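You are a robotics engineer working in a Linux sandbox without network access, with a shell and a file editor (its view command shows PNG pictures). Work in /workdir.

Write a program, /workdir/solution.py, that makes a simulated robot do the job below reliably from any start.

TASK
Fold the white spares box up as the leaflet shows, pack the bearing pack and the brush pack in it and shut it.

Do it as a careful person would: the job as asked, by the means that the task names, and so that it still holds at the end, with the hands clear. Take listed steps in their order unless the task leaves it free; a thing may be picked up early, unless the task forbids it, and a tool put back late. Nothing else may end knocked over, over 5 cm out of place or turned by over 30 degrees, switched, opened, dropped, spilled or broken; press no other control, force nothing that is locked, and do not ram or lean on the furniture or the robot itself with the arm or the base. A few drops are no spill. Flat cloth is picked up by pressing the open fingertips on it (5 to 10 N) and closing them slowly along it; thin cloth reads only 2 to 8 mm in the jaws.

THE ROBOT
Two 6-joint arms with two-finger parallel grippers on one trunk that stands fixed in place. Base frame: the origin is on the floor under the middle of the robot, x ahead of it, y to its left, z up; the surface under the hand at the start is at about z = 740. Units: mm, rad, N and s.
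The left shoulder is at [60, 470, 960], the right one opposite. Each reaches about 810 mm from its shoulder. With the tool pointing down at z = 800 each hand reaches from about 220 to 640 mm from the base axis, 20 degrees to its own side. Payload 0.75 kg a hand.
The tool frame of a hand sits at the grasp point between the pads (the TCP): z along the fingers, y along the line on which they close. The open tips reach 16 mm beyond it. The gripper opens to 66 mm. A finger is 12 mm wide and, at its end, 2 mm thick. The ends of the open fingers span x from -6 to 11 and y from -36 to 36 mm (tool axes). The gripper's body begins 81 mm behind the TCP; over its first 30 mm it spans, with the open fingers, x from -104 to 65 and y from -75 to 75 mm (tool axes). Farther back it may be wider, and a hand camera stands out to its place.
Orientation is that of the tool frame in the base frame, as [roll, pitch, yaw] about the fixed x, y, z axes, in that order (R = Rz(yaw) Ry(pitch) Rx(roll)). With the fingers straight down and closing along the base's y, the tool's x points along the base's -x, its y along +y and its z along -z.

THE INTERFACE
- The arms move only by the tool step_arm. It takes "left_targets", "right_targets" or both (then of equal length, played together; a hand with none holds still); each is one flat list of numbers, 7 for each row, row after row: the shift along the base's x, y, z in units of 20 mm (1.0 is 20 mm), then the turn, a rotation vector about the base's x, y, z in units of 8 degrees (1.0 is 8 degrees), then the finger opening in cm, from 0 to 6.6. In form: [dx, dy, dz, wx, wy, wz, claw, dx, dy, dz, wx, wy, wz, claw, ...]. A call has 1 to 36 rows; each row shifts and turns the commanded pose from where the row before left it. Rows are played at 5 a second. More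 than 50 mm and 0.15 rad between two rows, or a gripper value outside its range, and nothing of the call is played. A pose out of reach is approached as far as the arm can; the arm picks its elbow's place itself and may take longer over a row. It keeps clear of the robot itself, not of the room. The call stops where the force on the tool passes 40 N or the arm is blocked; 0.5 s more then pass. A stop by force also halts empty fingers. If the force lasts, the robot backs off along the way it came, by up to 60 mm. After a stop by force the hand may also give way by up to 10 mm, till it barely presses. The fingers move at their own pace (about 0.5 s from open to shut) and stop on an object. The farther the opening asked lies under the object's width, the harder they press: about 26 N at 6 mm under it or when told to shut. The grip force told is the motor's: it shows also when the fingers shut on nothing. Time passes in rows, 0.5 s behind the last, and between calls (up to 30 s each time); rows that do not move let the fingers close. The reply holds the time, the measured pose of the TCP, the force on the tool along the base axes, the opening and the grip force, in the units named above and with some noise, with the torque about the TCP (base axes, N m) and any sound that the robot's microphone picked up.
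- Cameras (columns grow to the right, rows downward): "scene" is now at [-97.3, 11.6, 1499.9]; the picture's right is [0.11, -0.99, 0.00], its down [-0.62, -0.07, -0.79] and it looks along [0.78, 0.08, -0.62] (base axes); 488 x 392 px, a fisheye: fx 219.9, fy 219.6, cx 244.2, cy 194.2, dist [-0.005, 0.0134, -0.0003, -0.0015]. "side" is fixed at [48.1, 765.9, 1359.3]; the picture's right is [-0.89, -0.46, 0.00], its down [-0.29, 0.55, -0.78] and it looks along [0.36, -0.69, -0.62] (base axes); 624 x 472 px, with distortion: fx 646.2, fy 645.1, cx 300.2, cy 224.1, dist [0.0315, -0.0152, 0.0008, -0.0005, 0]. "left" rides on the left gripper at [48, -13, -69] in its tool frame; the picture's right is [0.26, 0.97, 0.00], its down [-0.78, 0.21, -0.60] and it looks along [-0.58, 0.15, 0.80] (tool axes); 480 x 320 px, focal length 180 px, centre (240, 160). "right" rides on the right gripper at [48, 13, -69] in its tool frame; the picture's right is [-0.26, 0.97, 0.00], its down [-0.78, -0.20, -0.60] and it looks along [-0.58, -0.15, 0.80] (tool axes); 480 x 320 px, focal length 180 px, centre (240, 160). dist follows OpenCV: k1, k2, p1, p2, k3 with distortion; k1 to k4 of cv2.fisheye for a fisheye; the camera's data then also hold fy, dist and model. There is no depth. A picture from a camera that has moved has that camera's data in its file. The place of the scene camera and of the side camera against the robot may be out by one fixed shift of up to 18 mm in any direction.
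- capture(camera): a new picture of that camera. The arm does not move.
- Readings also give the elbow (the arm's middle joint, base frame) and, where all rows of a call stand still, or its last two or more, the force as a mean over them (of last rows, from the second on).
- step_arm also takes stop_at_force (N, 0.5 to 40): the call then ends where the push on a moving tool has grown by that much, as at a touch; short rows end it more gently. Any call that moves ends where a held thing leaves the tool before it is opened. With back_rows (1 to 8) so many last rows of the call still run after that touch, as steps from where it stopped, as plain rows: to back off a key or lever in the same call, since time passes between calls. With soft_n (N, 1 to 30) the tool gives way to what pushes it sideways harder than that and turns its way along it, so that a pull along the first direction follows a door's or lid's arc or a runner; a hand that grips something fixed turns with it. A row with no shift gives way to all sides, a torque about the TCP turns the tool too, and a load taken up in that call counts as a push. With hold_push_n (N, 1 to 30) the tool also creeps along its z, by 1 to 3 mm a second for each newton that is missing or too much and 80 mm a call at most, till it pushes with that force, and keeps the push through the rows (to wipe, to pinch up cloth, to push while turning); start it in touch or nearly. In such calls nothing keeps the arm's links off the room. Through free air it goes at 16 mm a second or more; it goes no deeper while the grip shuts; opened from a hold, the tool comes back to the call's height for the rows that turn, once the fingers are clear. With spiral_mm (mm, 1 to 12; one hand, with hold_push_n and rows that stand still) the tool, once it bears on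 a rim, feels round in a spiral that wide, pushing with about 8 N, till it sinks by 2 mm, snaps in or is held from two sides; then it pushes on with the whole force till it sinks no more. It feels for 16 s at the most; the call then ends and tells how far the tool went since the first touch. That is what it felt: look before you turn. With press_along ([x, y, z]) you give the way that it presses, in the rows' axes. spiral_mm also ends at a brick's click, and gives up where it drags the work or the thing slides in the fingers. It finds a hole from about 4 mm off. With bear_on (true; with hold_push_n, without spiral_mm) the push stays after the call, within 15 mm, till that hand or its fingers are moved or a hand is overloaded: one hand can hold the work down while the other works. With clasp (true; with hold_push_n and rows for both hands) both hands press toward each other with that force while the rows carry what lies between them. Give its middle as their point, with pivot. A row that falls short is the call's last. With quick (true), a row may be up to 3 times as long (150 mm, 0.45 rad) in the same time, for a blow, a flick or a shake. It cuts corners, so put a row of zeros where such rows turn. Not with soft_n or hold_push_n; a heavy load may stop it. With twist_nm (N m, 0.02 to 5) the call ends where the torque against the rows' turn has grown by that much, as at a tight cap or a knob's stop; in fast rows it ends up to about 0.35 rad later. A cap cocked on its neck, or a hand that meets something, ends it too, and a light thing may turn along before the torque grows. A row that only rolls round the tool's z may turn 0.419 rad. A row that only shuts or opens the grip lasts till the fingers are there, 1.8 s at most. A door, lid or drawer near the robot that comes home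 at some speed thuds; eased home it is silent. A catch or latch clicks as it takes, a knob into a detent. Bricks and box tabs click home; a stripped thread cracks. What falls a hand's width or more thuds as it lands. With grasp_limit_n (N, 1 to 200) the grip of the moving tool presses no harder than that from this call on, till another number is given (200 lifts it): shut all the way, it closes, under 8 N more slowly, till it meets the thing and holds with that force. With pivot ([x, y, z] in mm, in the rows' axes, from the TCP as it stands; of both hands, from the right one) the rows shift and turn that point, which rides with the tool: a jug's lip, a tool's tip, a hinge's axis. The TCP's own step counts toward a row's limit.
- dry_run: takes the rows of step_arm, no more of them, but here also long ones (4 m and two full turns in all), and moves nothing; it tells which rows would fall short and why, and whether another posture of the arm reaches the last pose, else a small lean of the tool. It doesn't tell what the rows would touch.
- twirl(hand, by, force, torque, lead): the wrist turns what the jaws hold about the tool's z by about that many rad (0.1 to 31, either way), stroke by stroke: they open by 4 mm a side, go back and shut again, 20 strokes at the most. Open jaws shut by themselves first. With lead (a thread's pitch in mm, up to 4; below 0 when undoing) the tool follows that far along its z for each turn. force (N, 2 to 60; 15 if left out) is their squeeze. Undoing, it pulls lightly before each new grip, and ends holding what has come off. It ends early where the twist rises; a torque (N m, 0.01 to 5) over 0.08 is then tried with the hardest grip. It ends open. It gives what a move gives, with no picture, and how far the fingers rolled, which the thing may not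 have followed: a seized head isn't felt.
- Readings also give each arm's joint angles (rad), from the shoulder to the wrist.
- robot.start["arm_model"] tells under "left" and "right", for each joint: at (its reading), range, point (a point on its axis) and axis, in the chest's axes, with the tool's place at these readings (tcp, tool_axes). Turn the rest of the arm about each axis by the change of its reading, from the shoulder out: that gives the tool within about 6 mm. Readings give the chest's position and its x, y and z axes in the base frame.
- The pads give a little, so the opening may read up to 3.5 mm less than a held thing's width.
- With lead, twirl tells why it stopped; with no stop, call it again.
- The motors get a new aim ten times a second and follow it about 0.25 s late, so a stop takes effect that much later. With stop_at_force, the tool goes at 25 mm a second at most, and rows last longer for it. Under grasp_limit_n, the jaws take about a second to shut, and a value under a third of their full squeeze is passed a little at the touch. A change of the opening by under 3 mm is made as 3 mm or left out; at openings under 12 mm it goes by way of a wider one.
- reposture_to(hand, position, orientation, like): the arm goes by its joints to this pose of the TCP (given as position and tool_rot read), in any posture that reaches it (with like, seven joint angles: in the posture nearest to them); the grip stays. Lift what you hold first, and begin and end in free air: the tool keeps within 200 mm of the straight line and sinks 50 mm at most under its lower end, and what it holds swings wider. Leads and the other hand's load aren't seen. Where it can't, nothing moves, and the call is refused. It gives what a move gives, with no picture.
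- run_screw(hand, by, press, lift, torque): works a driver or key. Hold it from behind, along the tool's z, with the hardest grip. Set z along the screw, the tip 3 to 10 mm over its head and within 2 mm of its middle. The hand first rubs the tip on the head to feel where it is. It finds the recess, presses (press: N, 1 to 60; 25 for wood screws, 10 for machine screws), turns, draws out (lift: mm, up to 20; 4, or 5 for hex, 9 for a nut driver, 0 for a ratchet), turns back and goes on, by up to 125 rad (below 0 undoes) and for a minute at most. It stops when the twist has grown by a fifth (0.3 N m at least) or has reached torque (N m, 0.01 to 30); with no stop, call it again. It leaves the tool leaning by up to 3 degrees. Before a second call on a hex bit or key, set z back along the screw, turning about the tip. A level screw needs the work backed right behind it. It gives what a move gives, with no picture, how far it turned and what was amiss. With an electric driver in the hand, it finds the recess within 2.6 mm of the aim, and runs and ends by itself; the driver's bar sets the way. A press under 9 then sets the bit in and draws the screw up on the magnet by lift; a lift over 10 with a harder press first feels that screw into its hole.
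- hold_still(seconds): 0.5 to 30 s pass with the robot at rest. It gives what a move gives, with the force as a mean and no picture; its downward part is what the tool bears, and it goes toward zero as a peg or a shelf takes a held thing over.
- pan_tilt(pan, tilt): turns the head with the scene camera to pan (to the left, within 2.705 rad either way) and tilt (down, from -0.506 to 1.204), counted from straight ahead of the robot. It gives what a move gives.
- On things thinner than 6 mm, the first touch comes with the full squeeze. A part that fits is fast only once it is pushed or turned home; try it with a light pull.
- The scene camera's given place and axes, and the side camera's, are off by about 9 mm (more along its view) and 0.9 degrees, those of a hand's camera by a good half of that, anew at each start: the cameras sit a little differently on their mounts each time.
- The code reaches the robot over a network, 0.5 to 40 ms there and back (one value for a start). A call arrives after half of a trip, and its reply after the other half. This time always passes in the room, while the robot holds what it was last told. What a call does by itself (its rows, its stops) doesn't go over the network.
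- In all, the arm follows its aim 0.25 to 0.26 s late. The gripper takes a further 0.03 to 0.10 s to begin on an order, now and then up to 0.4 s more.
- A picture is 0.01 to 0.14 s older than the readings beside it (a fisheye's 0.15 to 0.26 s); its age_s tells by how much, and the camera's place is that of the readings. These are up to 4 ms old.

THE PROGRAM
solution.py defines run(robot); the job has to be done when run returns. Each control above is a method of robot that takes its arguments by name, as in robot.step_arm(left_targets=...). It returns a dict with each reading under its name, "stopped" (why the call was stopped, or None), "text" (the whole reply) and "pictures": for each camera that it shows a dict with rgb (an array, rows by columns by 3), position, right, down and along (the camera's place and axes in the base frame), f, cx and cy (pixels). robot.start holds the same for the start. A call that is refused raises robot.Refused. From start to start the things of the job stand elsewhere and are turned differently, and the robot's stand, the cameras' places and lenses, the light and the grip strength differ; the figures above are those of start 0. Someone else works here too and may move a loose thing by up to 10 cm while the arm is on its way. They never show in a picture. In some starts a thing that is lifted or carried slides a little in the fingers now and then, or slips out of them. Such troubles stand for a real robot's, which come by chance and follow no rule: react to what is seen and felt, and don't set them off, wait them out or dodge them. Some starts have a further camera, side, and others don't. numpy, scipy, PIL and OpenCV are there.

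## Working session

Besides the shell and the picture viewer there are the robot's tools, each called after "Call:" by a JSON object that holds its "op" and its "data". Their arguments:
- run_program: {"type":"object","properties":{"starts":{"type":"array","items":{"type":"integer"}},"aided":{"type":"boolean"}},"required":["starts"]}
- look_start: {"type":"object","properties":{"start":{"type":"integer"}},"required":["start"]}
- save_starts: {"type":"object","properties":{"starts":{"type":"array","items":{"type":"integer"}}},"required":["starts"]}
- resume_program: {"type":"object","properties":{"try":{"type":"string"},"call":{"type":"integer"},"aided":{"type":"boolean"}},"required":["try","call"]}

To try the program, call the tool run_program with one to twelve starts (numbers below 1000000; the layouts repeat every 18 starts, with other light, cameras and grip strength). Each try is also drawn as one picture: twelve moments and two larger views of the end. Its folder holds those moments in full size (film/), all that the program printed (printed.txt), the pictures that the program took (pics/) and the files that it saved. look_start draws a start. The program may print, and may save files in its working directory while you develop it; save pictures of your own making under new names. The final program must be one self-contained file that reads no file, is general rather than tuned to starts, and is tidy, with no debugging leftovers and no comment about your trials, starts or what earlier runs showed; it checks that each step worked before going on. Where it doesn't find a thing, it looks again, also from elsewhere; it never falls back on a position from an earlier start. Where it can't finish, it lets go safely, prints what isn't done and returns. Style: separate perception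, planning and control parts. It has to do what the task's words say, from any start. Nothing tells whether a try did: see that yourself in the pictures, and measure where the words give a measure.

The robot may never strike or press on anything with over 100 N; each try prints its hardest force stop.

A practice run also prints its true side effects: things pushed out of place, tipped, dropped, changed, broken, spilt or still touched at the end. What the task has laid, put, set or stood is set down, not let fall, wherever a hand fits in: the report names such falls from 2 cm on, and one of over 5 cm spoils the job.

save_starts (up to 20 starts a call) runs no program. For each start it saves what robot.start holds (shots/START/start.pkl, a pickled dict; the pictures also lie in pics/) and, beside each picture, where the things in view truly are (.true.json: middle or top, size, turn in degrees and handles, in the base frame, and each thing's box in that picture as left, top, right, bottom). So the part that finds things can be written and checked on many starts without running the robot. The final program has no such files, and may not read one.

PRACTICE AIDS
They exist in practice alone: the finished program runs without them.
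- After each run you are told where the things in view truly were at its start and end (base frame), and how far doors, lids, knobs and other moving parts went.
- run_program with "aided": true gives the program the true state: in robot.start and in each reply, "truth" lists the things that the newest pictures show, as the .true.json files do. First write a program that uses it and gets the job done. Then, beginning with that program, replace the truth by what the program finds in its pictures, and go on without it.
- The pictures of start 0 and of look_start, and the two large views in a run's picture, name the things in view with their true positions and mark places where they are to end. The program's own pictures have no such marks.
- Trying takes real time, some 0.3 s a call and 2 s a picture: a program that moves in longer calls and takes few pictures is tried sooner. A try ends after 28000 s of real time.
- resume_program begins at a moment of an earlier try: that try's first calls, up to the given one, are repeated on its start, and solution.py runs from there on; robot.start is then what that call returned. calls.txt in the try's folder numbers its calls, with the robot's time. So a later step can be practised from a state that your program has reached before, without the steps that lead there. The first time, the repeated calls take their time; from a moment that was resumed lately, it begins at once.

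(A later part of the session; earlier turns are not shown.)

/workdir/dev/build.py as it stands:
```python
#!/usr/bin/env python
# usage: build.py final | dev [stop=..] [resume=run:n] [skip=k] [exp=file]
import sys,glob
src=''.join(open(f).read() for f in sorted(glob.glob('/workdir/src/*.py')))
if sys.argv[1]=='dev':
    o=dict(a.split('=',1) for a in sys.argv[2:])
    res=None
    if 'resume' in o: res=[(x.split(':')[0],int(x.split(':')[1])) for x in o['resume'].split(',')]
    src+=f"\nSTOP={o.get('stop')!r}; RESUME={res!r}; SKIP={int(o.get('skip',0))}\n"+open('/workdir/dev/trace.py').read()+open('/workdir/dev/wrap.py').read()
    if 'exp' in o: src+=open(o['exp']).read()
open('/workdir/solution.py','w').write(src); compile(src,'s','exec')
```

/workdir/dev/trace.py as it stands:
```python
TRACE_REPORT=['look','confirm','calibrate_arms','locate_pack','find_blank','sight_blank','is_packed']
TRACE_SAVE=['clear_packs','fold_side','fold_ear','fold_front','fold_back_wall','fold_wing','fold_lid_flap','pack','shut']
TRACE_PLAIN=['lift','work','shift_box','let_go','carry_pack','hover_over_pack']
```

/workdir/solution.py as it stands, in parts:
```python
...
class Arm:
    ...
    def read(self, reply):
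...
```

```bash
cd /workdir && sed -n '326,$p' src/d_planning.py
```

```text
def crimp_wing(name, now, flip, top_deg):
    """Takes the lid and a wing that stands up between the jaws like a wedge, and squeezes the wing far over.

    The hand rolls along with the wing, so that the fingers don't slide and the box isn't pushed aside.
    """
    lid, out = panel_poses(now)["lid"], np.sign(PANELS[name].hinge[0])

    def astride(angle_deg):
        wedge = np.radians(180 - angle_deg)
        roll = min(wedge / 2, np.pi / 4)
        inward, across = (turn(Y * out * roll) @ axis for axis in (-out * X, Z))
        gap, lift = (np.interp(angle_deg, [40, 90], ends) for ends in ([14, 0], [-3, 3]))
        on_wing = np.array([(77 - 36 * np.cos(wedge)) * out, 255, 36 * np.sin(wedge) + BOARD / 2])
        width = (on_wing[2] + 4 * np.sin(roll) + gap) / np.cos(roll)
        tip = on_wing + lift * Z - 9 * inward - width / 2 * across
        return Waypoint(lid @ tip_pose(tip, -Y, across * flip), grip=width, speed=5, rows=2)

    way = [astride(angle) for angle in (38, 60, *np.linspace(90, top_deg, 8))]
    return steadied(approach("left", way[0], way[0].grip, (75, 0), lid[:3, 1]) + [
        by("left", way[1:], hard=True), by("left", way[-1], sliding=True, wait=CREASE_SECONDS),
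        by("left", way[-2:0:-1], sliding=True)] + leave("left", way[1], 75, lid[:3, 1]))


def turn_lid_flap(now, lean_deg, top_deg):
    """Turns the flap of the raised lid in, and brings the lid to a slant that suits the arm meanwhile."""
    def held(angle_deg):
        share = (angle_deg - now["lid flap"]) / (top_deg - now["lid flap"])
        return on_lid_flap(between(now["back wall"], 38, share), between(now["lid"], 1, share), angle_deg, 1, lean_deg)

    return steadied(turn_panel("left", held, now["lid flap"], top_deg, 40))


def shut_lid(now):
    """One hand lowers the lid; the other keeps the box from sliding, then steers the flap in behind the front wall."""
    def at(y, z, **terms):
        return aim((0, y, z), (0, 1, -0.6), Z, **terms)

    def on_flap(flap_deg):
        pose = panel_poses({"back wall": 90, "lid": 61, "lid flap": flap_deg})["lid flap"]
        return at(*apply(pose, (0, 330, -1.5))[1:], speed=8)

    def lowered(lid_deg, **terms):
        return on_lid(90, lid_deg, 125, speed=8, **terms)

    wall = now["back wall"]
    moves = behind_lid(wall) + [
        by("right", at(-130, 130, grip=0, by_joints=True), free=True),
        by("right", at(-105, 48), free=True), by("right", at(-85.5, 44, speed=8), free=True),
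        by("left", [on_lid(angle, 8, 130, speed=15) for angle in np.linspace(wall - 3, 90, 7)], lag=9),
        by("left", [lowered(angle) for angle in (15, 28, 40, 46)], lag=7),
        by("left", [lowered(angle) for angle in (52, 57, 61)], lag=7, wait=3),
        by("right", [at(-125, 60), at(-130, 130)], free=True), by("right", on_flap(42), free=True),
        by("right", [on_flap(angle) for angle in (60, 75, 90, 105)])]
    moves += [Move({"left": lowered(angle), "right": at(y, z, speed=6)})
              for angle, y, z in ((67, -58, 78), (72, -55, 68), (75, -50, 67), (80, -58, 66))]
    moves += [by("right", [at(-95, 68), at(-130, 100)], free=True)] + rest("right")
    home = [lowered(85), lowered(90.5, push=-4 * Z), Waypoint(rows=3)]
    return moves + [by("left", home, wait=CREASE_SECONDS)] + leave("left", lowered(90))


def press_lid(side, flip):
    tip = aim((0, -50, 58), slanted(Y if side == "right" else -Y, 15), X, flip=flip)
    return approach(side, tip, 0, (90, 30)) + [
        by(side, [tip.changed(speed=5), Waypoint(push=-5 * Z, rows=3)], wait=CREASE_SECONDS)] + leave(side, tip)


def slide_blank(side, spot, flip, motion):
    """Presses on the flat blank with the open fingertips and drags it by a motion of its frame."""
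    start = aim([*spot, 4.5], -Z, X, flip=flip)
    end = Waypoint(motion @ start.pose, speed=8)
    way = end.pose[:3, 3] - start.pose[:3, 3] + 1e-3 * X
    end = end.changed(push=5 * unit(way) - 12 * Z, drag=unit(way) - Z / 2)
    return approach(side, start, 66, (80, 16, 5)) + press_down(side, start, 12) + [by(side, end)] + leave(side, end)


def carry_box(side, spot, flip, motion):
    """Takes the box by a side wall and draws it over the table by a motion of its frame."""
    held, loose = (aim((x, spot[1], 30), -Z, X, flip=flip) for x in (spot[0], spot[0] * 1.03))
    end = Waypoint(motion @ held.pose, speed=12)
    return approach(side, loose, 40, (80, 0)) + [
        by(side, [held.changed(grip=0), Waypoint(rows=3)], squeeze=FIRM, width=(0.5, 6)),
        by(side, shifted(end, Z, speed=12), width=(0.5, 6)),
        by(side, end.changed(grip=34, rows=3))] + leave(side, end, 80)


def over_pack(pose, hold, height, **terms):
    """The right hand over a pack. The hold is the tool's lean along the pack, and its flip."""
    lean_deg, flip = hold
    return aim(pose[:3, 3] + height * Z, slanted(pose[:3, 0], lean_deg), pose[:3, 1], flip=flip, **terms)


def hover_over(pose, hold):
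    grasp = over_pack(pose, hold, 7)
    return [by("right", shifted(grasp, -133 * grasp.pose[:3, 2], grip=66, by_joints=True), free=True)]


def holding(name):
    """The range of openings at which the jaws hold a pack."""
    return PACK_SIZES[name][1] - 5, PACK_SIZES[name][1] + 3


def set_pack(name, way, end, hold, height):
    """Carries a pack along a way, then to a height over its end, and sets it down there."""
    release = over_pack(end, hold, 6.5)
    return [by("right", way + [shifted(release, height * Z)], free=True, width=holding(name)),
            by("right", shifted(release, 20 * Z, speed=20), free=True, width=holding(name), lag=9),
            by("right", release.changed(speed=7)),
            by("right", Waypoint(grip=PACK_SIZES[name][1] + 7, rows=2))] + leave("right", release, 110)


def move_pack(name, start, end, hold, height):
    """Takes a pack by its long sides, carries it low, lifts it to a height near its end and sets it down."""
    grasp = over_pack(start, hold, 7)
    step = step_between(grasp.pose, over_pack(end, hold, 7).pose)
    near = Waypoint(nudged(grasp.pose, step * max(1 - 200 / np.linalg.norm(step[:3]), 0)))
    return [by("right", shifted(grasp, -30 * grasp.pose[:3, 2]), free=True, lag=9),
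            by("right", grasp.changed(speed=7), free=True, lag=9), *pinch("right", holding(name)),
            by("right", shifted(grasp, LOW_CARRY * Z, speed=15), free=True, width=holding(name)),
            *set_pack(name, [shifted(near, LOW_CARRY * Z), shifted(near, height * Z)], end, hold, height)]


# ------------------------------------------------------------------------------------------------
# Planning: whether a manoeuvre can be done, where to do it, and where to look from
# ------------------------------------------------------------------------------------------------

STAND = np.array([[[-300, -700, 780], [190, 700, 830]],
                  *([shoulder - [60, 60, 130], shoulder + [60, 60, 60]] for shoulder in SHOULDERS.values())])
LONGEST_REACH = 596.0


class Planner:
    """Tries manoeuvres out on the model. A margin is in mm, or in hundredths of a rad for a joint."""

    def __init__(self, hands):
        self.hands, self.table = hands, None

    def joint_margin(self, side, q):
        reach = np.linalg.norm(arm_chain(side, q)[2][3] - SHOULDERS[side])
        travel = np.minimum(q - JOINT_LOW, JOINT_HIGH - q).min()
        return min(LONGEST_REACH - reach, 100 * travel - 8, 100 * abs(q[4]) - 30)

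    def hand(self, side, q, grip):
        """The tool's pose, the hand's blocks, points on them, and points along the forearm."""
        pose, _, joints = arm_chain(side, q + self.hands[side].calibration[:6])
        blocks = hand_blocks(side, grip)
        forearm = joints[2] + np.linspace(0, 1, 12)[:, None] * (joints[3] - joints[2])
        return pose, blocks, apply(pose, block_points(blocks)).reshape(-1, 3), forearm

    def room_margin(self, hand):
        _, _, points, forearm = hand
        margins = [outside_blocks(STAND, points).min() - 10, outside_blocks(STAND, forearm).min() - 40]
        return min(*margins, self.table.room_behind(points - 0.6 * (points[:, 2:] - TABLE_Z) * X) - 10)

    @staticmethod
    def gap_between(first, second):
        if np.linalg.norm(first[0][:3, 3] - second[0][:3, 3]) > 420:
            return np.inf
        gaps = []
        for (pose, blocks, _, _), (_, _, points, forearm) in ((first, second), (second, first)):
            gaps += [outside_blocks(blocks, apply(inverse(pose), points)).min(),
                     outside_blocks(blocks, apply(inverse(pose), forearm)).min() - 58]
        return min(gaps)

    def margin(self, moves, frame, enough=0.0):
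        """The least margin of the moves, played from the rests; gives up once it is under enough."""
        state = {side: (self.hands[side].joints_for(RESTS[side].pose), 66.0) for side in SIDES}
        least, stages = np.inf, []
        for move in moves:
            for side, path in move.paths.items():
                for point in path:
                    first, grip = state[side]
                    q = first if point.pose is None else self.hands[side].joints_for(
                        point.placed(frame).pose, None if point.by_joints else first)
                    if q is None or not point.by_joints and np.abs(q - first).max() > 2:
                        return -np.inf
                    least = min(least, self.joint_margin(side, q))
                    if point.push is not None and point.push[2] < -5:
                        least = min(least, tip_of(tool_pose(side, q))[0] - self.table.near - 12)
                    if least < enough:
                        return least
                    for share in (0.15, 0.4, 0.7, 0.85, 1) if point.by_joints else (1,):
                        state[side] = (between(first, q, share), grip if point.grip is None else point.grip)
                        stages.append((side, dict(state)))
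        for side, state in stages:
            moving, still = (self.hand(name, *state[name]) for name in (side, other(side)))
            least = min(least, self.room_margin(moving), self.gap_between(moving, still) - 4)
            if least < enough:
                break
        return least

    def choose(self, variants, frame, enough=0.0):
        """The first of these manoeuvres that has enough margin, or None."""
        return next((moves for moves in variants if self.margin(moves, frame, enough) >= enough), None)

    def pack_hold(self, name, start, ends, height):
        """The most upright way to hold a pack that reaches one of the ends, and that end."""
        for enough in (10.0, 0.0):
            for lean_deg, end, flip in itertools.product((0, 8, -8, 16, -16, 24, -24, 32, -32), ends, (1, -1)):
                hold, end = (lean_deg, flip), turned_like(end, start)
                moves = hover_over(start, hold) + move_pack(name, start, end, hold, height)
                if self.margin(moves, np.eye(4), enough) >= enough:
                    return hold, end
        raise Failure(f"the {name} is out of reach")

    def stands_well(self, box, needs, spare=0.0):
        """Whether the box is on the table with these points of it, and clear of what stands there."""
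        support = apply(box.pose, [(*point, 0) for point in [(-55, -80), (-55, 80), *needs]])
        return (support[:, 0].min() >= self.table.near + spare
                and self.table.room_behind(np.vstack(box.corners())) >= 10 + spare)

    def station(self, variants, box, wish, needs, yaws_deg):
        """The box's pose nearest to the wished place at which one of the manoeuvres goes with ease."""
        shifts = sorted(itertools.product(range(-30, 136, 15), range(-120, 121, 15), yaws_deg),
                        key=lambda s: s[0] ** 2 + s[1] ** 2 + (3 * (s[2] - yaws_deg[0])) ** 2)
        for enough in (8.0, 3.0):
            for x, y, yaw_deg in shifts:
                pose = flat_pose(wish[0] + x, wish[1] + y, np.radians(yaw_deg), box.pose[2, 3])
                if self.stands_well(Box(pose, box.angles), needs, enough) and self.choose(variants, pose, enough):
                    return pose
        return None

    def viewpoints(self, side, distances, leans_deg, rolls_deg, focus, swing_deg=0.0):
        """Tool poses whose camera has the focus in the middle of what the fingers leave free."""
        heading = np.arctan2(*(focus - SHOULDERS[side])[1::-1])
        sight = CAMERA_MOUNTS[side][:3, :3] @ unit([0, -85, 180])
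        for distance, lean, roll in itertools.product(distances, leans_deg, rolls_deg):
            rotation = (turn(Z * heading) @ turn(-Y * np.radians(lean)) @ turn(X * np.radians(swing_deg))
                        @ turn(Z * np.radians(roll)) @ DOWN)
            yield make_pose(rotation, focus - rotation @ (CAMERA_MOUNTS[side][:3, 3] + distance * sight))

    def good_viewpoints(self, choices, box, targets):
        """The safe ones of these (side, tool pose); first those that best show the targets against the table."""
        def worth(choice):
            camera = choice[1] @ CAMERA_MOUNTS[choice[0]]
            local, backed = apply(inverse(camera), targets), self.table.is_free(onto_table(camera, targets))
            across, down = (local[:, :2] / np.maximum(local[:, 2:], 1) * 180).T
            free = (np.abs(across) < 230) & (down > -152) & (down < np.interp(np.abs(across), [70, 170], [-28, 5]))
            return (free * (0.5 + backed) / np.linalg.norm(local, axis=1) ** 0.5).sum()

        rim = box.rim_points()
        for side, pose in sorted(choices, key=worth, reverse=True):
            q = self.hands[side].joints_for(pose)
            if q is not None and self.joint_margin(side, q) > 5:
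                hand = self.hand(side, q, 66)
                if self.room_margin(hand) > 20 and outside_blocks(hand[1], apply(inverse(pose), rim)).min() > 45 \
                        and tip_of(pose)[2] > TABLE_Z + 65:
                    yield side, pose
```

```bash
cd /workdir && cat src/a_geometry.py src/c_control.py; sed -n 1,78p src/a_model.py
```

```text
"""Folds the white spares box, packs the bearing pack and the brush pack in it and shuts it.

Units are mm, rad and N; names that end in _deg and the box's fold angles are in degrees.
The box frame has its origin on the table under the middle of the box's floor, with x toward
the box's right side, y toward its lid and z up.
"""
import contextlib
import copy
import itertools

import cv2
import numpy as np
from scipy.ndimage import map_coordinates
from scipy.optimize import least_squares
from scipy.spatial.transform import Rotation

SIDES = ("left", "right")
X, Y, Z = np.eye(3)


class Failure(Exception):
    """A step of the job that could not be done."""


# ------------------------------------------------------------------------------------------------
# Geometry and arm kinematics
# ------------------------------------------------------------------------------------------------

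def unit(vector):
    vector = np.asarray(vector, float)
    return vector / np.linalg.norm(vector)


def turn(rotvec):
    return cv2.Rodrigues(np.asarray(rotvec, float))[0]


def rotvec_of(matrix):
    return Rotation.from_matrix(matrix).as_rotvec()


def wrap(angle):
    return (angle + np.pi) % (2 * np.pi) - np.pi


def between(first, last, share):
    return first + share * (last - first)


def make_pose(rotation=np.eye(3), position=(0, 0, 0)):
    pose = np.eye(4)
    pose[:3, :3], pose[:3, 3] = rotation, position
    return pose


def inverse(pose):
    return make_pose(pose[:3, :3].T, -pose[:3, :3].T @ pose[:3, 3])


def apply(pose, points):
    return np.asarray(points, float) @ pose[:3, :3].T + pose[:3, 3]


def nudged(pose, step):
    """The pose shifted by step[:3] and turned about its own origin by the vector step[3:]."""
    return make_pose(turn(step[3:]) @ pose[:3, :3], pose[:3, 3] + step[:3])


def step_between(start, end):
    return np.r_[end[:3, 3] - start[:3, 3], rotvec_of(end[:3, :3] @ start[:3, :3].T)]


def flat_pose(x, y, yaw, z):
    return make_pose(turn(Z * yaw), (x, y, z))


def yaw_of(pose):
    return np.arctan2(pose[1, 0], pose[0, 0])


def turned_like(pose, model):
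    """The pose, or the pose turned half round, whichever is nearer to the model."""
    return pose if pose[:3, 0] @ model[:3, 0] > 0 else pose @ flat_pose(0, 0, np.pi, 0)


SHOULDERS = {"left": np.array([60.0, 470.0, 960.0]), "right": np.array([60.0, -470.0, 960.0])}
JOINT_SIGNS = {"left": np.array([-1, 1, 1, -1, 1, -1]), "right": np.ones(6)}
JOINT_LOW = np.array([-3.054, -1.815, 0.035, -3.054, -1.832, -3.054])
JOINT_HIGH = np.array([3.054, 1.221, 3.106, 3.054, 2.199, 3.054])
UPPER_ARM, FOREARM, HAND_LENGTH = np.array([60.0, 0.0, 300.0]), 300.0, 199.8
TOOL_AXES = np.array([[0.0, 0.0, 1.0], [0.0, 1.0, 0.0], [-1.0, 0.0, 0.0]])
TIP_REACH = 16.0


def arm_chain(side, q):
    """The tool's pose, and each joint's axis and a point on it."""
    shoulder = SHOULDERS[side]
    waist = turn(Z * q[0])
    elbow = shoulder + waist @ turn(Y * q[1]) @ UPPER_ARM
    forearm = waist @ turn(Y * (q[1] + q[2] - np.pi / 2))
    wrist = elbow + forearm[:, 0] * FOREARM
    rolled = forearm @ turn(X * q[3])
    tool = rolled @ turn(Y * q[4]) @ turn(X * q[5]) @ TOOL_AXES
    axes = np.array([Z, waist[:, 1], waist[:, 1], forearm[:, 0], rolled[:, 1], tool[:, 2]])
    points = np.array([shoulder, shoulder, elbow, wrist, wrist, wrist])
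    return make_pose(tool, wrist + tool[:, 2] * HAND_LENGTH), axes, points


def tool_pose(side, q):
    return arm_chain(side, q)[0]


def joint_angles(side, pose, like=None):
    """Inverse kinematics with the elbow up; None where the wrist is out of reach."""
    wrist = pose[:3, 3] - pose[:3, 2] * HAND_LENGTH - SHOULDERS[side]
    upper, out, far = np.linalg.norm(UPPER_ARM), np.hypot(*wrist[:2]), np.linalg.norm(wrist)
    cosine = (upper ** 2 + far ** 2 - FOREARM ** 2) / (2 * upper * far)
    if abs(cosine) > 1:
        return None
    heading = np.arctan2(wrist[1], wrist[0])
    rise = np.arctan2(wrist[2], out) + np.arccos(cosine)
    lean = np.pi / 2 - rise - np.arctan2(UPPER_ARM[0], UPPER_ARM[2])
    dip = -np.arctan2(wrist[2] - upper * np.sin(rise), out - upper * np.cos(rise))
    rest = (turn(Z * heading) @ turn(Y * dip)).T @ pose[:3, :3] @ TOOL_AXES.T
    q = np.array([heading, lean, dip - lean + np.pi / 2, np.arctan2(rest[1, 0], -rest[2, 0]),
                  np.arccos(np.clip(rest[0, 0], -1, 1)), np.arctan2(rest[0, 1], rest[0, 2])])
    if like is not None:
        flipped = np.r_[q[:3], wrap(q[3] + np.pi), -q[4], wrap(q[5] + np.pi)]
        if np.abs(flipped - like).sum() < np.abs(q - like).sum():
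            return flipped
    return q


def tip_pose(tip, along, across):
    """The tool's pose with the fingertips at tip, the fingers along one way and closing across."""
    along = unit(along)
    across = unit(across - along * np.dot(across, along))
    rotation = np.column_stack([np.cross(across, along), across, along])
    return make_pose(rotation, np.asarray(tip, float) - TIP_REACH * along)


def tip_of(pose):
    return pose[:3, 3] + TIP_REACH * pose[:3, 2]


# ------------------------------------------------------------------------------------------------
# Control: soft arms with joint friction, moved along paths of true tool poses
# ------------------------------------------------------------------------------------------------

FRICTION_BAND = np.array([2.5, 20.5, 9.0, 3.0, 5.0, 3.0]) / 1000      # how far a joint trails
JOINT_STIFFNESS = np.array([165.0, 200.0, 350.0, 57.0, 130.0, 10.0]) * 1000     # N mm per rad
ELBOW_LOAD, WRIST_LOAD, HAND_MOMENT = 8.7, 6.4, 490.0      # weight that the motors don't make up for
FRICTION_PUSH = 6.0      # what the joints' friction adds to the reading of a push
MAX_ROWS, ROW_SHIFT, ROW_TURN = 36, 48.0, 0.145


class Arm:
    """One arm: its readings, its calibration and the pose that it is believed to be told."""

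    def __init__(self, side, reply):
        self.side = side
        self.calibration = np.zeros(len(CALIBRATION_SPREAD))
        self.read(reply)
        self.grip = min(self.width, 66.0)
        self.restart()

    def read(self, reply):
        side = self.side
        rough = np.array(reply[side + "_joint angles"])[[0, 1, 3, 4, 5, 6]] * JOINT_SIGNS[side]
        rotation = Rotation.from_euler("xyz", reply[side + "_tool_rot"]).as_matrix()
        fine = joint_angles(side, make_pose(rotation, reply[side + "_position"]), rough)
        self.q = fine if fine is not None and np.abs(fine - rough).max() < 0.03 else rough
        self.width = reply[side + "_width"]
        self.force = np.array(reply[side + "_force"])

    @property
    def pose(self):
        return true_tool_pose(self.side, self.q, self.calibration)

    @property
    def target(self):
        return true_tool_pose(self.side, self.goal, self.calibration)

    @property
    def lag(self):
        return np.linalg.norm(tip_of(self.pose) - tip_of(self.target))

    def joints_for(self, pose, like=None):
        """The readings at which the tool truly has this pose; None where there are none."""
        shifted = make_pose(pose[:3, :3], pose[:3, 3] - self.calibration[12:15])
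        q = joint_angles(self.side, shifted, like)
        if q is None:
            return None
        q = q - self.calibration[:6]
        return q if (q > JOINT_LOW).all() and (q < JOINT_HIGH).all() else None

    def command_for(self, q, drive, push):
        """The pose to command so that the joints come to q and the fingertips push as asked."""
        pose, axes, points = arm_chain(self.side, q)
        torque = np.cross(axes, tip_of(pose) - points) @ push
        levers = ELBOW_LOAD * (points[2] - np.vstack([points[:2], [points[2]] * 4])) \
            + WRIST_LOAD * (points[3] - points) + HAND_MOMENT * pose[:3, 2]
        torque += np.cross(axes, levers) @ Z
        return tool_pose(self.side, q + FRICTION_BAND * drive + torque / JOINT_STIFFNESS)

    def drive_along(self, q, direction):
        """Which way each joint has to overcome its friction to shift the tool along direction."""
        pose, axes, points = arm_chain(self.side, q)
        jacobian = np.vstack([np.cross(axes, pose[:3, 3] - points).T, axes.T])
        return np.clip(np.linalg.lstsq(jacobian, np.r_[5 * unit(direction), 0, 0, 0], rcond=1e-5)[0] / 0.002, -1, 1)

    def rows_to(self, q, grip, push, drive):
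        """Advances the goal by one step and gives the row that commands it."""
        self.goal, self.grip, self.push, self.drive, self.slack = q, grip, push, drive, False
        aim = self.command_for(q, self.drive, push)
        step, self.aim = step_between(self.aim, aim), aim
        return np.r_[step[:3] / 20, step[3:] / np.radians(8), min(grip, 66) / 10]

    def settle_aim(self, share):
        """Corrects the believed command by what the readings show in free air."""
        seen = self.command_for(self.q, self.drive, self.push)
        self.aim = nudged(self.aim, share * step_between(self.aim, seen))

    def trim_push(self):
        """Corrects the believed command by how much harder the hand presses than it is meant to."""
        way = unit(self.push)
        felt = way * (-self.force @ way - FRICTION_PUSH)
        meant, made = (self.command_for(self.goal, self.drive, push) for push in (self.push, felt))
        self.aim = nudged(self.aim, step_between(meant, made))

    def restart(self):
        """Takes up the readings as the goal, as after a call that was cut short."""
        self.goal, self.push = self.q.copy(), np.zeros(3)
        self.slacken()

    def slacken(self):
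        """Notes that the robot has dropped the command; the next row takes the goal and the push up again."""
        self.drive, self.slack = np.zeros(6), True
        self.aim = self.command_for(self.q, self.drive, np.zeros(3))


class Waypoint:
    """A true tool pose, with the opening and the push to have there; None keeps what was.

    speed is in mm a row. drag is the way that a pressing hand is to overcome its joints' friction.
    """

    def __init__(self, pose=None, grip=None, push=None, speed=30.0, by_joints=False, rows=1, drag=None, fixed=False):
        self.pose, self.grip, self.push, self.drag, self.fixed = pose, grip, push, drag, fixed
        self.speed, self.by_joints, self.rows = speed, by_joints, rows

    def changed(self, **values):
        point = copy.copy(self)
        vars(point).update(values)
        return point

    def placed(self, frame):
        """The waypoint in the base frame, if it was given in this frame."""
        if self.fixed:
            return self
        return self.changed(pose=None if self.pose is None else frame @ self.pose,
                            push=None if self.push is None else frame[:3, :3] @ self.push)


class Hands:
    """Plays waypoints on both arms."""

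    def __init__(self, robot):
        self.robot = robot
        self.arms = {side: Arm(side, robot.start) for side in SIDES}
        self.clicked = self.lost_hold = False

    def __getitem__(self, side):
        return self.arms[side]

    def move(self, free=True, options=None, **paths):
        """Moves the named hands through their waypoints together; tells if all rows were played."""
        holding = {side: Waypoint(rows=2) for side, arm in self.arms.items() if arm.slack and arm.push.any()}
        steps = {side: self.steps(self.arms[side], path) for side, path in {**holding, **paths}.items()}
        count = max(len(track) for track in steps.values())
        rows = {side: [] for side in steps}
        for index in range(count):
            new = {side: self.arms[side].rows_to(*track[min(index, len(track) - 1)])
                   for side, track in steps.items()}
            parts = max(int(max(np.linalg.norm(row[:3]) * 20 / ROW_SHIFT,
                                np.linalg.norm(row[3:6]) * np.radians(8) / ROW_TURN)) + 1
                        for row in new.values())
            for side, row in new.items():
                rows[side] += [np.r_[row[:6] / parts, row[6]]] * parts
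        done = self.play(rows, options or {})
        for side in paths:
            if not done:
                self.arms[side].restart()
            elif free:
                self.arms[side].settle_aim(0.6)
        return done

    def play(self, rows, options):
        for first in range(0, max(map(len, rows.values())), MAX_ROWS):
            targets = {side + "_targets": np.ravel(track[first:first + MAX_ROWS]).tolist()
                       for side, track in rows.items()}
            try:
                reply = self.robot.step_arm(**targets, **options)
            except self.robot.Refused:
                return False
            self.take_in(reply)
            if reply["stopped"]:
                for arm in self.arms.values():
                    arm.slacken()
            if reply["stopped"] or "out of reach" in reply["text"]:
                return False
        return True

    def wait(self, seconds):
        self.take_in(self.robot.hold_still(seconds=seconds))

    def take_in(self, reply):
        for arm in self.arms.values():
            arm.read(reply)
        self.clicked |= "click" in reply["text"]
        self.lost_hold = "left the tool" in reply["text"]

    @staticmethod
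    def steps(arm, path):
        """One (joints, opening, push) for each row along the waypoints."""
        q, grip, push, drive = arm.goal, arm.grip, arm.push, arm.drive
        steps = []
        for point in path if isinstance(path, list) else [path]:
            start = true_tool_pose(arm.side, q, arm.calibration)
            end = start if point.pose is None else point.pose
            step = step_between(start, end)
            first_grip, grip = grip, grip if point.grip is None else point.grip
            first_push, push = push, push if point.push is None else np.asarray(point.push, float)
            first, last = q, arm.joints_for(end, None if point.by_joints else q)
            if last is None:
                raise Failure(f"the {arm.side} hand can't reach {end[:3, 3].round()}")
            swing = np.abs(last - first).max() if point.by_joints else np.linalg.norm(step[3:])
            count = int(np.ceil(max(point.rows, np.linalg.norm(step[:3]) / point.speed, swing / 0.12)))
            first_drive = drive
            for share in np.arange(1, count + 1) / count:
                before = q
                if point.by_joints:
                    q = between(first, last, share)
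                else:
                    q = arm.joints_for(nudged(start, share * step), q)
                if q is None:
                    raise Failure(f"the {arm.side} hand can't get to {end[:3, 3].round()}")
                if point.drag is None:
                    drive = np.clip(drive + (q - before) / 0.002, -1, 1)
                else:
                    drive = between(first_drive, arm.drive_along(last, point.drag), share)
                steps.append((q, between(first_grip, grip, share), between(first_push, push, share), drive))
        return steps

    def close_in(self, side, tolerance=1.5, tries=3):
        """Repeats a hand's last goal until the readings agree with it."""
        arm = self.arms[side]
        for _ in range(tries):
            if arm.lag <= tolerance:
                return
            arm.drive = np.clip(arm.drive + (arm.goal - arm.q) / 0.002, -1, 1)
            self.move(**{side: Waypoint()})


# ------------------------------------------------------------------------------------------------
# Models of the box, the packs and the hands
# ------------------------------------------------------------------------------------------------

TABLE_Z, BOARD, RIM_SPACING = 740.0, 2.9, 6.0
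PACK_SIZES = {"bearing pack": np.array([100.0, 48.0, 17.0]), "brush pack": np.array([84.0, 42.0, 17.0])}


def mirrored(half):
    return half + [(-x, y) for x, y in half[::-1]]


class Panel:
    """One panel of the blank: its outline when flat, and the crease that joins it to its parent."""

    def __init__(self, parent, hinge, outward, outline, flip=(1, 1)):
        self.parent = parent
        self.hinge = np.r_[np.multiply(hinge, flip), BOARD / 2]
        self.outward = np.r_[np.multiply(outward, flip), 0.0]
        self.axis = np.cross(self.outward, Z)
        self.outline = np.multiply(outline, flip, dtype=float)[::flip[0] * flip[1]]
        self.depth = ((self.outline - self.hinge[:2]) @ self.outward[:2]).max()
        self.sides = np.roll(self.outline, -1, 0) - self.outline
        self.normals = np.c_[self.sides[:, 1], -self.sides[:, 0]] / np.linalg.norm(self.sides, axis=1)[:, None]
        self.limits = (self.outline * self.normals).sum(1)

    def outside(self, points):
        """How far points of the flat blank lie outside the panel; negative inside."""
        return (points[..., :2] @ self.normals.T - self.limits).max(-1)


def blank_panels():
    """All panels, parents first. Outlines are convex and run counter-clockwise."""
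    panels = {"floor": Panel(None, (0, 0), (1, 0), mirrored([(81.5, -81.6), (81.5, 81.6)]))}
    for name, hinge, outward, parent, half in (
            ("front wall", -81.6, -1, "floor", [(83, -136.7), (83, -81.6)]),
            ("wall top", -136.7, -1, "front wall", [(79.5, -143.4), (79.5, -136.7)]),
            ("inner wall", -143.4, -1, "wall top", [(76.5, -198), (79.5, -143.4)]),
            ("back wall", 81.6, 1, "floor", [(82, 81.6), (82, 136.5)]),
            ("lid", 136.5, 1, "back wall", [(77, 136.5), (77, 290)]),
            ("lid flap", 290, 1, "lid", [(73.5, 290), (61.5, 338)])):
        panels[name] = Panel(parent, (0, hinge), (0, outward), mirrored(half))
    for side, x in (("left", -1), ("right", 1)):
        panels[f"{side} side"] = Panel(
            "floor", (81.5, 0), (1, 0), [(81.5, -79.5), (137.5, -79.5), (137.5, 79.5), (81.5, 79.5)], (x, 1))
        panels[f"{side} lid wing"] = Panel(
            "lid", (77, 214), (1, 0),
            [(77, 143), (90, 149), (100, 158), (112, 175), (124.5, 196), (124.5, 266), (77, 285)], (x, 1))
        panels[f"{side} tab"] = Panel(
            "inner wall", (44, -198), (0, -1), [(29, -201.5), (60, -201.5), (62, -198), (27, -198)], (x, 1))
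        for end, y in (("front", -1), ("back", 1)):
            panels[f"{side} {end} ear"] = Panel(
                f"{side} side", (110, 78.3), (0, 1),
                [(85, 78.3), (135.5, 78.3), (135.5, 119), (125.5, 139), (85, 139)], (x, y))
    return panels


PANELS = blank_panels()


def lineage(name):
    """The panel and all panels between it and the floor."""
    return [name] + lineage(PANELS[name].parent) if name else []


def panel_poses(angles):
    """For each panel, the motion in the box frame that takes it from flat to these fold angles."""
    poses = {None: np.eye(4)}
    for name, panel in PANELS.items():
        poses[name] = poses[panel.parent]
        if angles.get(name):
            rotation = turn(panel.axis * np.radians(angles[name]))
            poses[name] = poses[name] @ make_pose(rotation, panel.hinge - rotation @ panel.hinge)
    return poses
```

```bash
cd /workdir && awk 'length>120' src/*.py; python dev/build.py final && wc -l solution.py && python -c "import ast;ast.parse(open('solution.py').read())" && cp solution.py tmp/final_v3.py && grep -n "truth\|open(\|import " solution.py | head -30
```

```text
2022 solution.py
7:import contextlib
8:import copy
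9:import itertools
11:import cv2
12:import numpy as np
13:from scipy.ndimage import map_coordinates
14:from scipy.optimize import least_squares
15:from scipy.spatial.transform import Rotation
```

Call:
{"op": "run_program", "data": {"starts": [202,203,204,205,206,207,208,209,210,211,212,213]}}

```text
start 202: the program ran to its end; ended at 1386 s after 635 calls; force stops 0; side effects: none; picture: runs/072_start202/film.png
truly, at the start (base frame, mm): white spares box middle [362.0, 61.0, 741.0], turned 32.0 degrees; bearing pack middle [280.0, -173.0, 748.0], turned 13.0 degrees; white spares box inside top [361.0, 62.0, 743.0], turned 32.0 degrees; brush pack middle [492.0, -196.0, 748.0], turned 31.0 degrees; white spares box back wall middle [304.0, 153.0, 741.0], turned to -0.0 degrees (shut 90.0, open 0.0); white spares box right side middle [455.0, 119.0, 741.0], turned to -0.0 degrees (shut 90.0, open 0.0); white spares box right back ear middle [397.0, 210.0, 741.0], turned to 0.0 degrees (shut 90.0, open 0.0); white spares box left side middle [270.0, 3.0, 741.0], turned to -0.0 degrees (shut 90.0, open 0.0); white spares box left back ear middle [213.0, 94.0, 741.0], turned to 0.0 degrees (shut 90.0, open 0.0); white spares box lid middle [248.0, 241.0, 741.0], turned to -0.0 degrees (shut 90.0, open 0.0); white spares box front wall middle [421.0, -32.0, 741.0], turned to -0.0 degrees (shut 90.0, open 0.0); white spares box left front ear middle [327.0, -88.0, 741.0], turned to -0.0 degrees (shut 90.0, open 0.0); white spares box right lid wing middle [330.0, 297.0, 741.0], turned to 0.0 degrees (shut 90.0, open 0.0); white spares box left lid wing middle [164.0, 192.0, 741.0], turned to 0.0 degrees (shut 90.0, open 0.0); white spares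 box wall top middle [437.0, -58.0, 741.0], turned to -0.0 degrees (shut 90.0, open 0.0); white spares box right front ear middle [512.0, 28.0, 741.0], turned to -0.0 degrees (shut 90.0, open 0.0)
truly, at the end (base frame, mm): white spares box middle [383.0, -30.0, 741.0], turned 1.0 degrees; bearing pack middle [386.0, -50.0, 751.0], turned 1.0 degrees; white spares box inside top [383.0, -28.0, 743.0], turned 1.0 degrees; brush pack middle [379.0, 6.0, 751.0], turned 0.0 degrees; white spares box wall top middle [384.0, -108.0, 797.0], turned to 88.7 degrees (shut 90.0, open 0.0); white spares box left front ear middle [331.0, -109.0, 769.0], turned to 89.6 degrees (shut 90.0, open 0.0); white spares box front wall middle [384.0, -112.0, 769.0], turned to 89.5 degrees (shut 90.0, open 0.0); white spares box inner wall middle [384.0, -105.0, 769.0], turned to 90.5 degrees (shut 90.0, open 0.0); white spares box lid flap middle [384.0, -100.0, 769.0], turned to 85.8 degrees (shut 90.0, open 0.0); white spares box right front ear middle [436.0, -108.0, 769.0], turned to 89.6 degrees (shut 90.0, open 0.0); white spares box left back ear middle [329.0, 48.0, 769.0], turned to 89.5 degrees (shut 90.0, open 0.0); white spares box back wall middle [382.0, 53.0, 769.0], turned to 87.8 degrees (shut 90.0, open 0.0); white spares box left side middle [301.0, -31.0, 769.0], turned to 89.7 degrees (shut 90.0, open 0.0); white spares box left lid wing middle [307.0, -26.0, 773.0], turned to 92.7 degrees (shut 90.0, open 0.0); white spares box lid middle [383.0, -23.0, 794.0], turned to 94.0 degrees (shut 90.0, open 0.0); white spares box right back ear middle [434.0, 49.0, 769.0], turned to 89.5 degrees (shut 90.0, open 0.0)
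truly, parts that move: white spares box back wall turns from 90 (shut) to 0 (open) degrees: -0 at the start, -2 to 90.5 on the way, 87.8 at the end; white spares box right side turns from 90 (shut) to 0 (open) degrees: -0 at the start, -0 to 144 on the way, 89.7 at the end; white spares box right back ear turns from 90 (shut) to 0 (open) degrees: 0 at the start, -20.9 to 153.7 on the way, 89.5 at the end; white spares box left side turns from 90 (shut) to 0 (open) degrees: -0 at the start, -0 to 139.6 on the way, 89.7 at the end; white spares box left back ear turns from 90 (shut) to 0 (open) degrees: 0 at the start, -10 to 149.2 on the way, 89.5 at the end; white spares box lid turns from 90 (shut) to 0 (open) degrees: -0 at the start, -0.8 to 94 on the way, 94 at the end; white spares box front wall turns from 90 (shut) to 0 (open) degrees: -0 at the start, -0.2 to 90.5 on the way, 89.5 at the end; white spares box left front ear turns from 90 (shut) to 0 (open) degrees: -0 at the start, -10.1 to 149.6 on the way, 89.6 at the end
The box is folded, packed and shut.

start 203: the program ran to its end; ended at 1458 s after 669 calls; force stops 1, the hardest at 40 N; side effects: none; picture: runs/072_start203/film.png
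truly, at the start (base frame, mm): white spares box middle [464.0, 157.0, 741.0], turned 9.0 degrees; bearing pack middle [294.0, -107.0, 748.0], turned -16.0 degrees; white spares box inside top [463.0, 158.0, 743.0], turned 9.0 degrees; brush pack middle [549.0, -115.0, 748.0], turned -26.0 degrees; white spares box left side middle [356.0, 139.0, 741.0], turned to 0.0 degrees (shut 90.0, open 0.0); white spares box left back ear middle [339.0, 245.0, 741.0], turned to 0.0 degrees (shut 90.0, open 0.0); white spares box left front ear middle [374.0, 33.0, 741.0], turned to -0.0 degrees (shut 90.0, open 0.0); white spares box back wall middle [446.0, 265.0, 741.0], turned to -0.0 degrees (shut 90.0, open 0.0); white spares box front wall middle [482.0, 49.0, 741.0], turned to -0.0 degrees (shut 90.0, open 0.0); white spares box inner wall middle [492.0, -12.0, 741.0], turned to 0.0 degrees (shut 90.0, open 0.0); white spares box left lid wing middle [331.0, 354.0, 741.0], turned to 0.0 degrees (shut 90.0, open 0.0); white spares box wall top middle [487.0, 18.0, 741.0], turned to 0.0 degrees (shut 90.0, open 0.0); white spares box lid middle [429.0, 367.0, 741.0], turned to 0.0 degrees (shut 90.0, open 0.0); white spares box right side middle [571.0, 175.0, 741.0], turned to 0.0 degrees (shut 90.0, open 0.0); white spares box right back ear middle [554.0, 281.0, 741.0], turned to 0.0 degrees (shut 90.0, open 0.0); white spares box right front ear middle [589.0, 69.0, 741.0], turned to -0.0 degrees (shut 90.0, open 0.0)
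truly, at the end (base frame, mm): white spares box middle [388.0, -7.0, 741.0], turned 2.0 degrees; bearing pack middle [391.0, -31.0, 751.0], turned 4.0 degrees; white spares box inside top [388.0, -6.0, 743.0], turned 2.0 degrees; brush pack middle [385.0, 30.0, 751.0], turned 2.0 degrees; white spares box wall top middle [391.0, -86.0, 796.0], turned to 90.8 degrees (shut 90.0, open 0.0); white spares box left front ear middle [338.0, -88.0, 769.0], turned to 89.6 degrees (shut 90.0, open 0.0); white spares box front wall middle [391.0, -89.0, 769.0], turned to 89.5 degrees (shut 90.0, open 0.0); white spares box left back ear middle [333.0, 69.0, 769.0], turned to 89.5 degrees (shut 90.0, open 0.0); white spares box back wall middle [385.0, 75.0, 769.0], turned to 87.8 degrees (shut 90.0, open 0.0); white spares box inner wall middle [390.0, -82.0, 769.0], turned to 88.5 degrees (shut 90.0, open 0.0); white spares box lid flap middle [390.0, -78.0, 768.0], turned to 85.7 degrees (shut 90.0, open 0.0); white spares box right back ear middle [438.0, 73.0, 769.0], turned to 89.5 degrees (shut 90.0, open 0.0)
truly, parts that move: white spares box left side turns from 90 (shut) to 0 (open) degrees: 0 at the start, 0 to 145.5 on the way, 89.7 at the end; white spares box left back ear turns from 90 (shut) to 0 (open) degrees: 0 at the start, -25.6 to 149.6 on the way, 89.5 at the end; white spares box left front ear turns from 90 (shut) to 0 (open) degrees: -0 at the start, -25.6 to 149.8 on the way, 89.6 at the end; white spares box back wall turns from 90 (shut) to 0 (open) degrees: -0 at the start, -2 to 90.5 on the way, 87.8 at the end; white spares box front wall turns from 90 (shut) to 0 (open) degrees: -0 at the start, -0.2 to 90.5 on the way, 89.5 at the end;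 white spares box inner wall turns from 90 (shut) to 0 (open) degrees: 0 at the start, 0 to 135.4 on the way, 88.5 at the end; white spares box left lid wing turns from 90 (shut) to 0 (open) degrees: 0 at the start, 0 to 159.1 on the way, 93.9 at the end; white spares box wall top turns from 90 (shut) to 0 (open) degrees: 0 at the start, 0 to 92.8 on the way, 90.8 at the end
The box is folded, packed and shut.

start 204: the program ran to its end; ended at 1358 s after 620 calls; force stops 1, the hardest at 40 N; side effects: none; picture: runs/072_start204/film.png
truly, at the start (base frame, mm): white spares box middle [321.0, 182.0, 741.0], turned 12.0 degrees; bearing pack middle [273.0, -161.0, 748.0], turned 5.0 degrees; white spares box inside top [321.0, 183.0, 743.0], turned 12.0 degrees; brush pack middle [328.0, -88.0, 748.0], turned 12.0 degrees; white spares box right side middle [428.0, 205.0, 741.0], turned to -0.0 degrees (shut 90.0, open 0.0); white spares box right back ear middle [405.0, 310.0, 741.0], turned to 0.0 degrees (shut 90.0, open 0.0); leaflet middle [687.0, 264.0, 873.0], turned -73.0 degrees; white spares box back wall middle [298.0, 288.0, 741.0], turned to -0.0 degrees (shut 90.0, open 0.0); white spares box right front ear middle [450.0, 99.0, 741.0], turned to -0.0 degrees (shut 90.0, open 0.0); white spares box right lid wing middle [371.0, 414.0, 741.0], turned to 0.0 degrees (shut 90.0, open 0.0); white spares box front wall middle [344.0, 75.0, 741.0], turned to -0.0 degrees (shut 90.0, open 0.0); white spares box lid middle [276.0, 390.0, 741.0], turned to -0.0 degrees (shut 90.0, open 0.0); white spares box inner wall middle [357.0, 15.0, 741.0], turned to -0.0 degrees (shut 90.0, open 0.0); white spares box wall top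 middle [351.0, 45.0, 741.0], turned to -0.0 degrees (shut 90.0, open 0.0); white spares box left side middle [214.0, 158.0, 741.0], turned to -0.0 degrees (shut 90.0, open 0.0); white spares box left back ear middle [192.0, 264.0, 741.0], turned to 0.0 degrees (shut 90.0, open 0.0)
truly, at the end (base frame, mm): white spares box middle [377.0, -34.0, 741.0], turned -1.0 degrees; bearing pack middle [379.0, -59.0, 751.0], turned -1.0 degrees; brush pack middle [379.0, -2.0, 751.0], turned -2.0 degrees; white spares box wall top middle [376.0, -113.0, 796.0], turned to 92.7 degrees (shut 90.0, open 0.0); white spares box left front ear middle [324.0, -111.0, 769.0], turned to 89.6 degrees (shut 90.0, open 0.0); white spares box front wall middle [376.0, -116.0, 769.0], turned to 89.5 degrees (shut 90.0, open 0.0); white spares box inner wall middle [376.0, -109.0, 769.0], turned to 86.6 degrees (shut 90.0, open 0.0); white spares box lid flap middle [376.0, -104.0, 768.0], turned to 85.6 degrees (shut 90.0, open 0.0); white spares box right front ear middle [428.0, -114.0, 769.0], turned to 89.6 degrees (shut 90.0, open 0.0); white spares box left back ear middle [327.0, 46.0, 769.0], turned to 89.5 degrees (shut 90.0, open 0.0); white spares box back wall middle [379.0, 49.0, 769.0], turned to 87.8 degrees (shut 90.0, open 0.0); white spares box left side middle [296.0, -32.0, 769.0], turned to 89.9 degrees (shut 90.0, open 0.0); white spares box lid middle [378.0, -27.0, 794.0], turned to 94.2 degrees (shut 90.0, open 0.0); white spares box left lid wing middle [302.0, -28.0, 772.0], turned to 93.6 degrees (shut 90.0, open 0.0); white spares box right back ear middle [432.0, 43.0, 769.0], turned to 89.5 degrees (shut 90.0, open 0.0); leaflet middle [687.0, 264.0, 873.0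], turned -73.0 degrees
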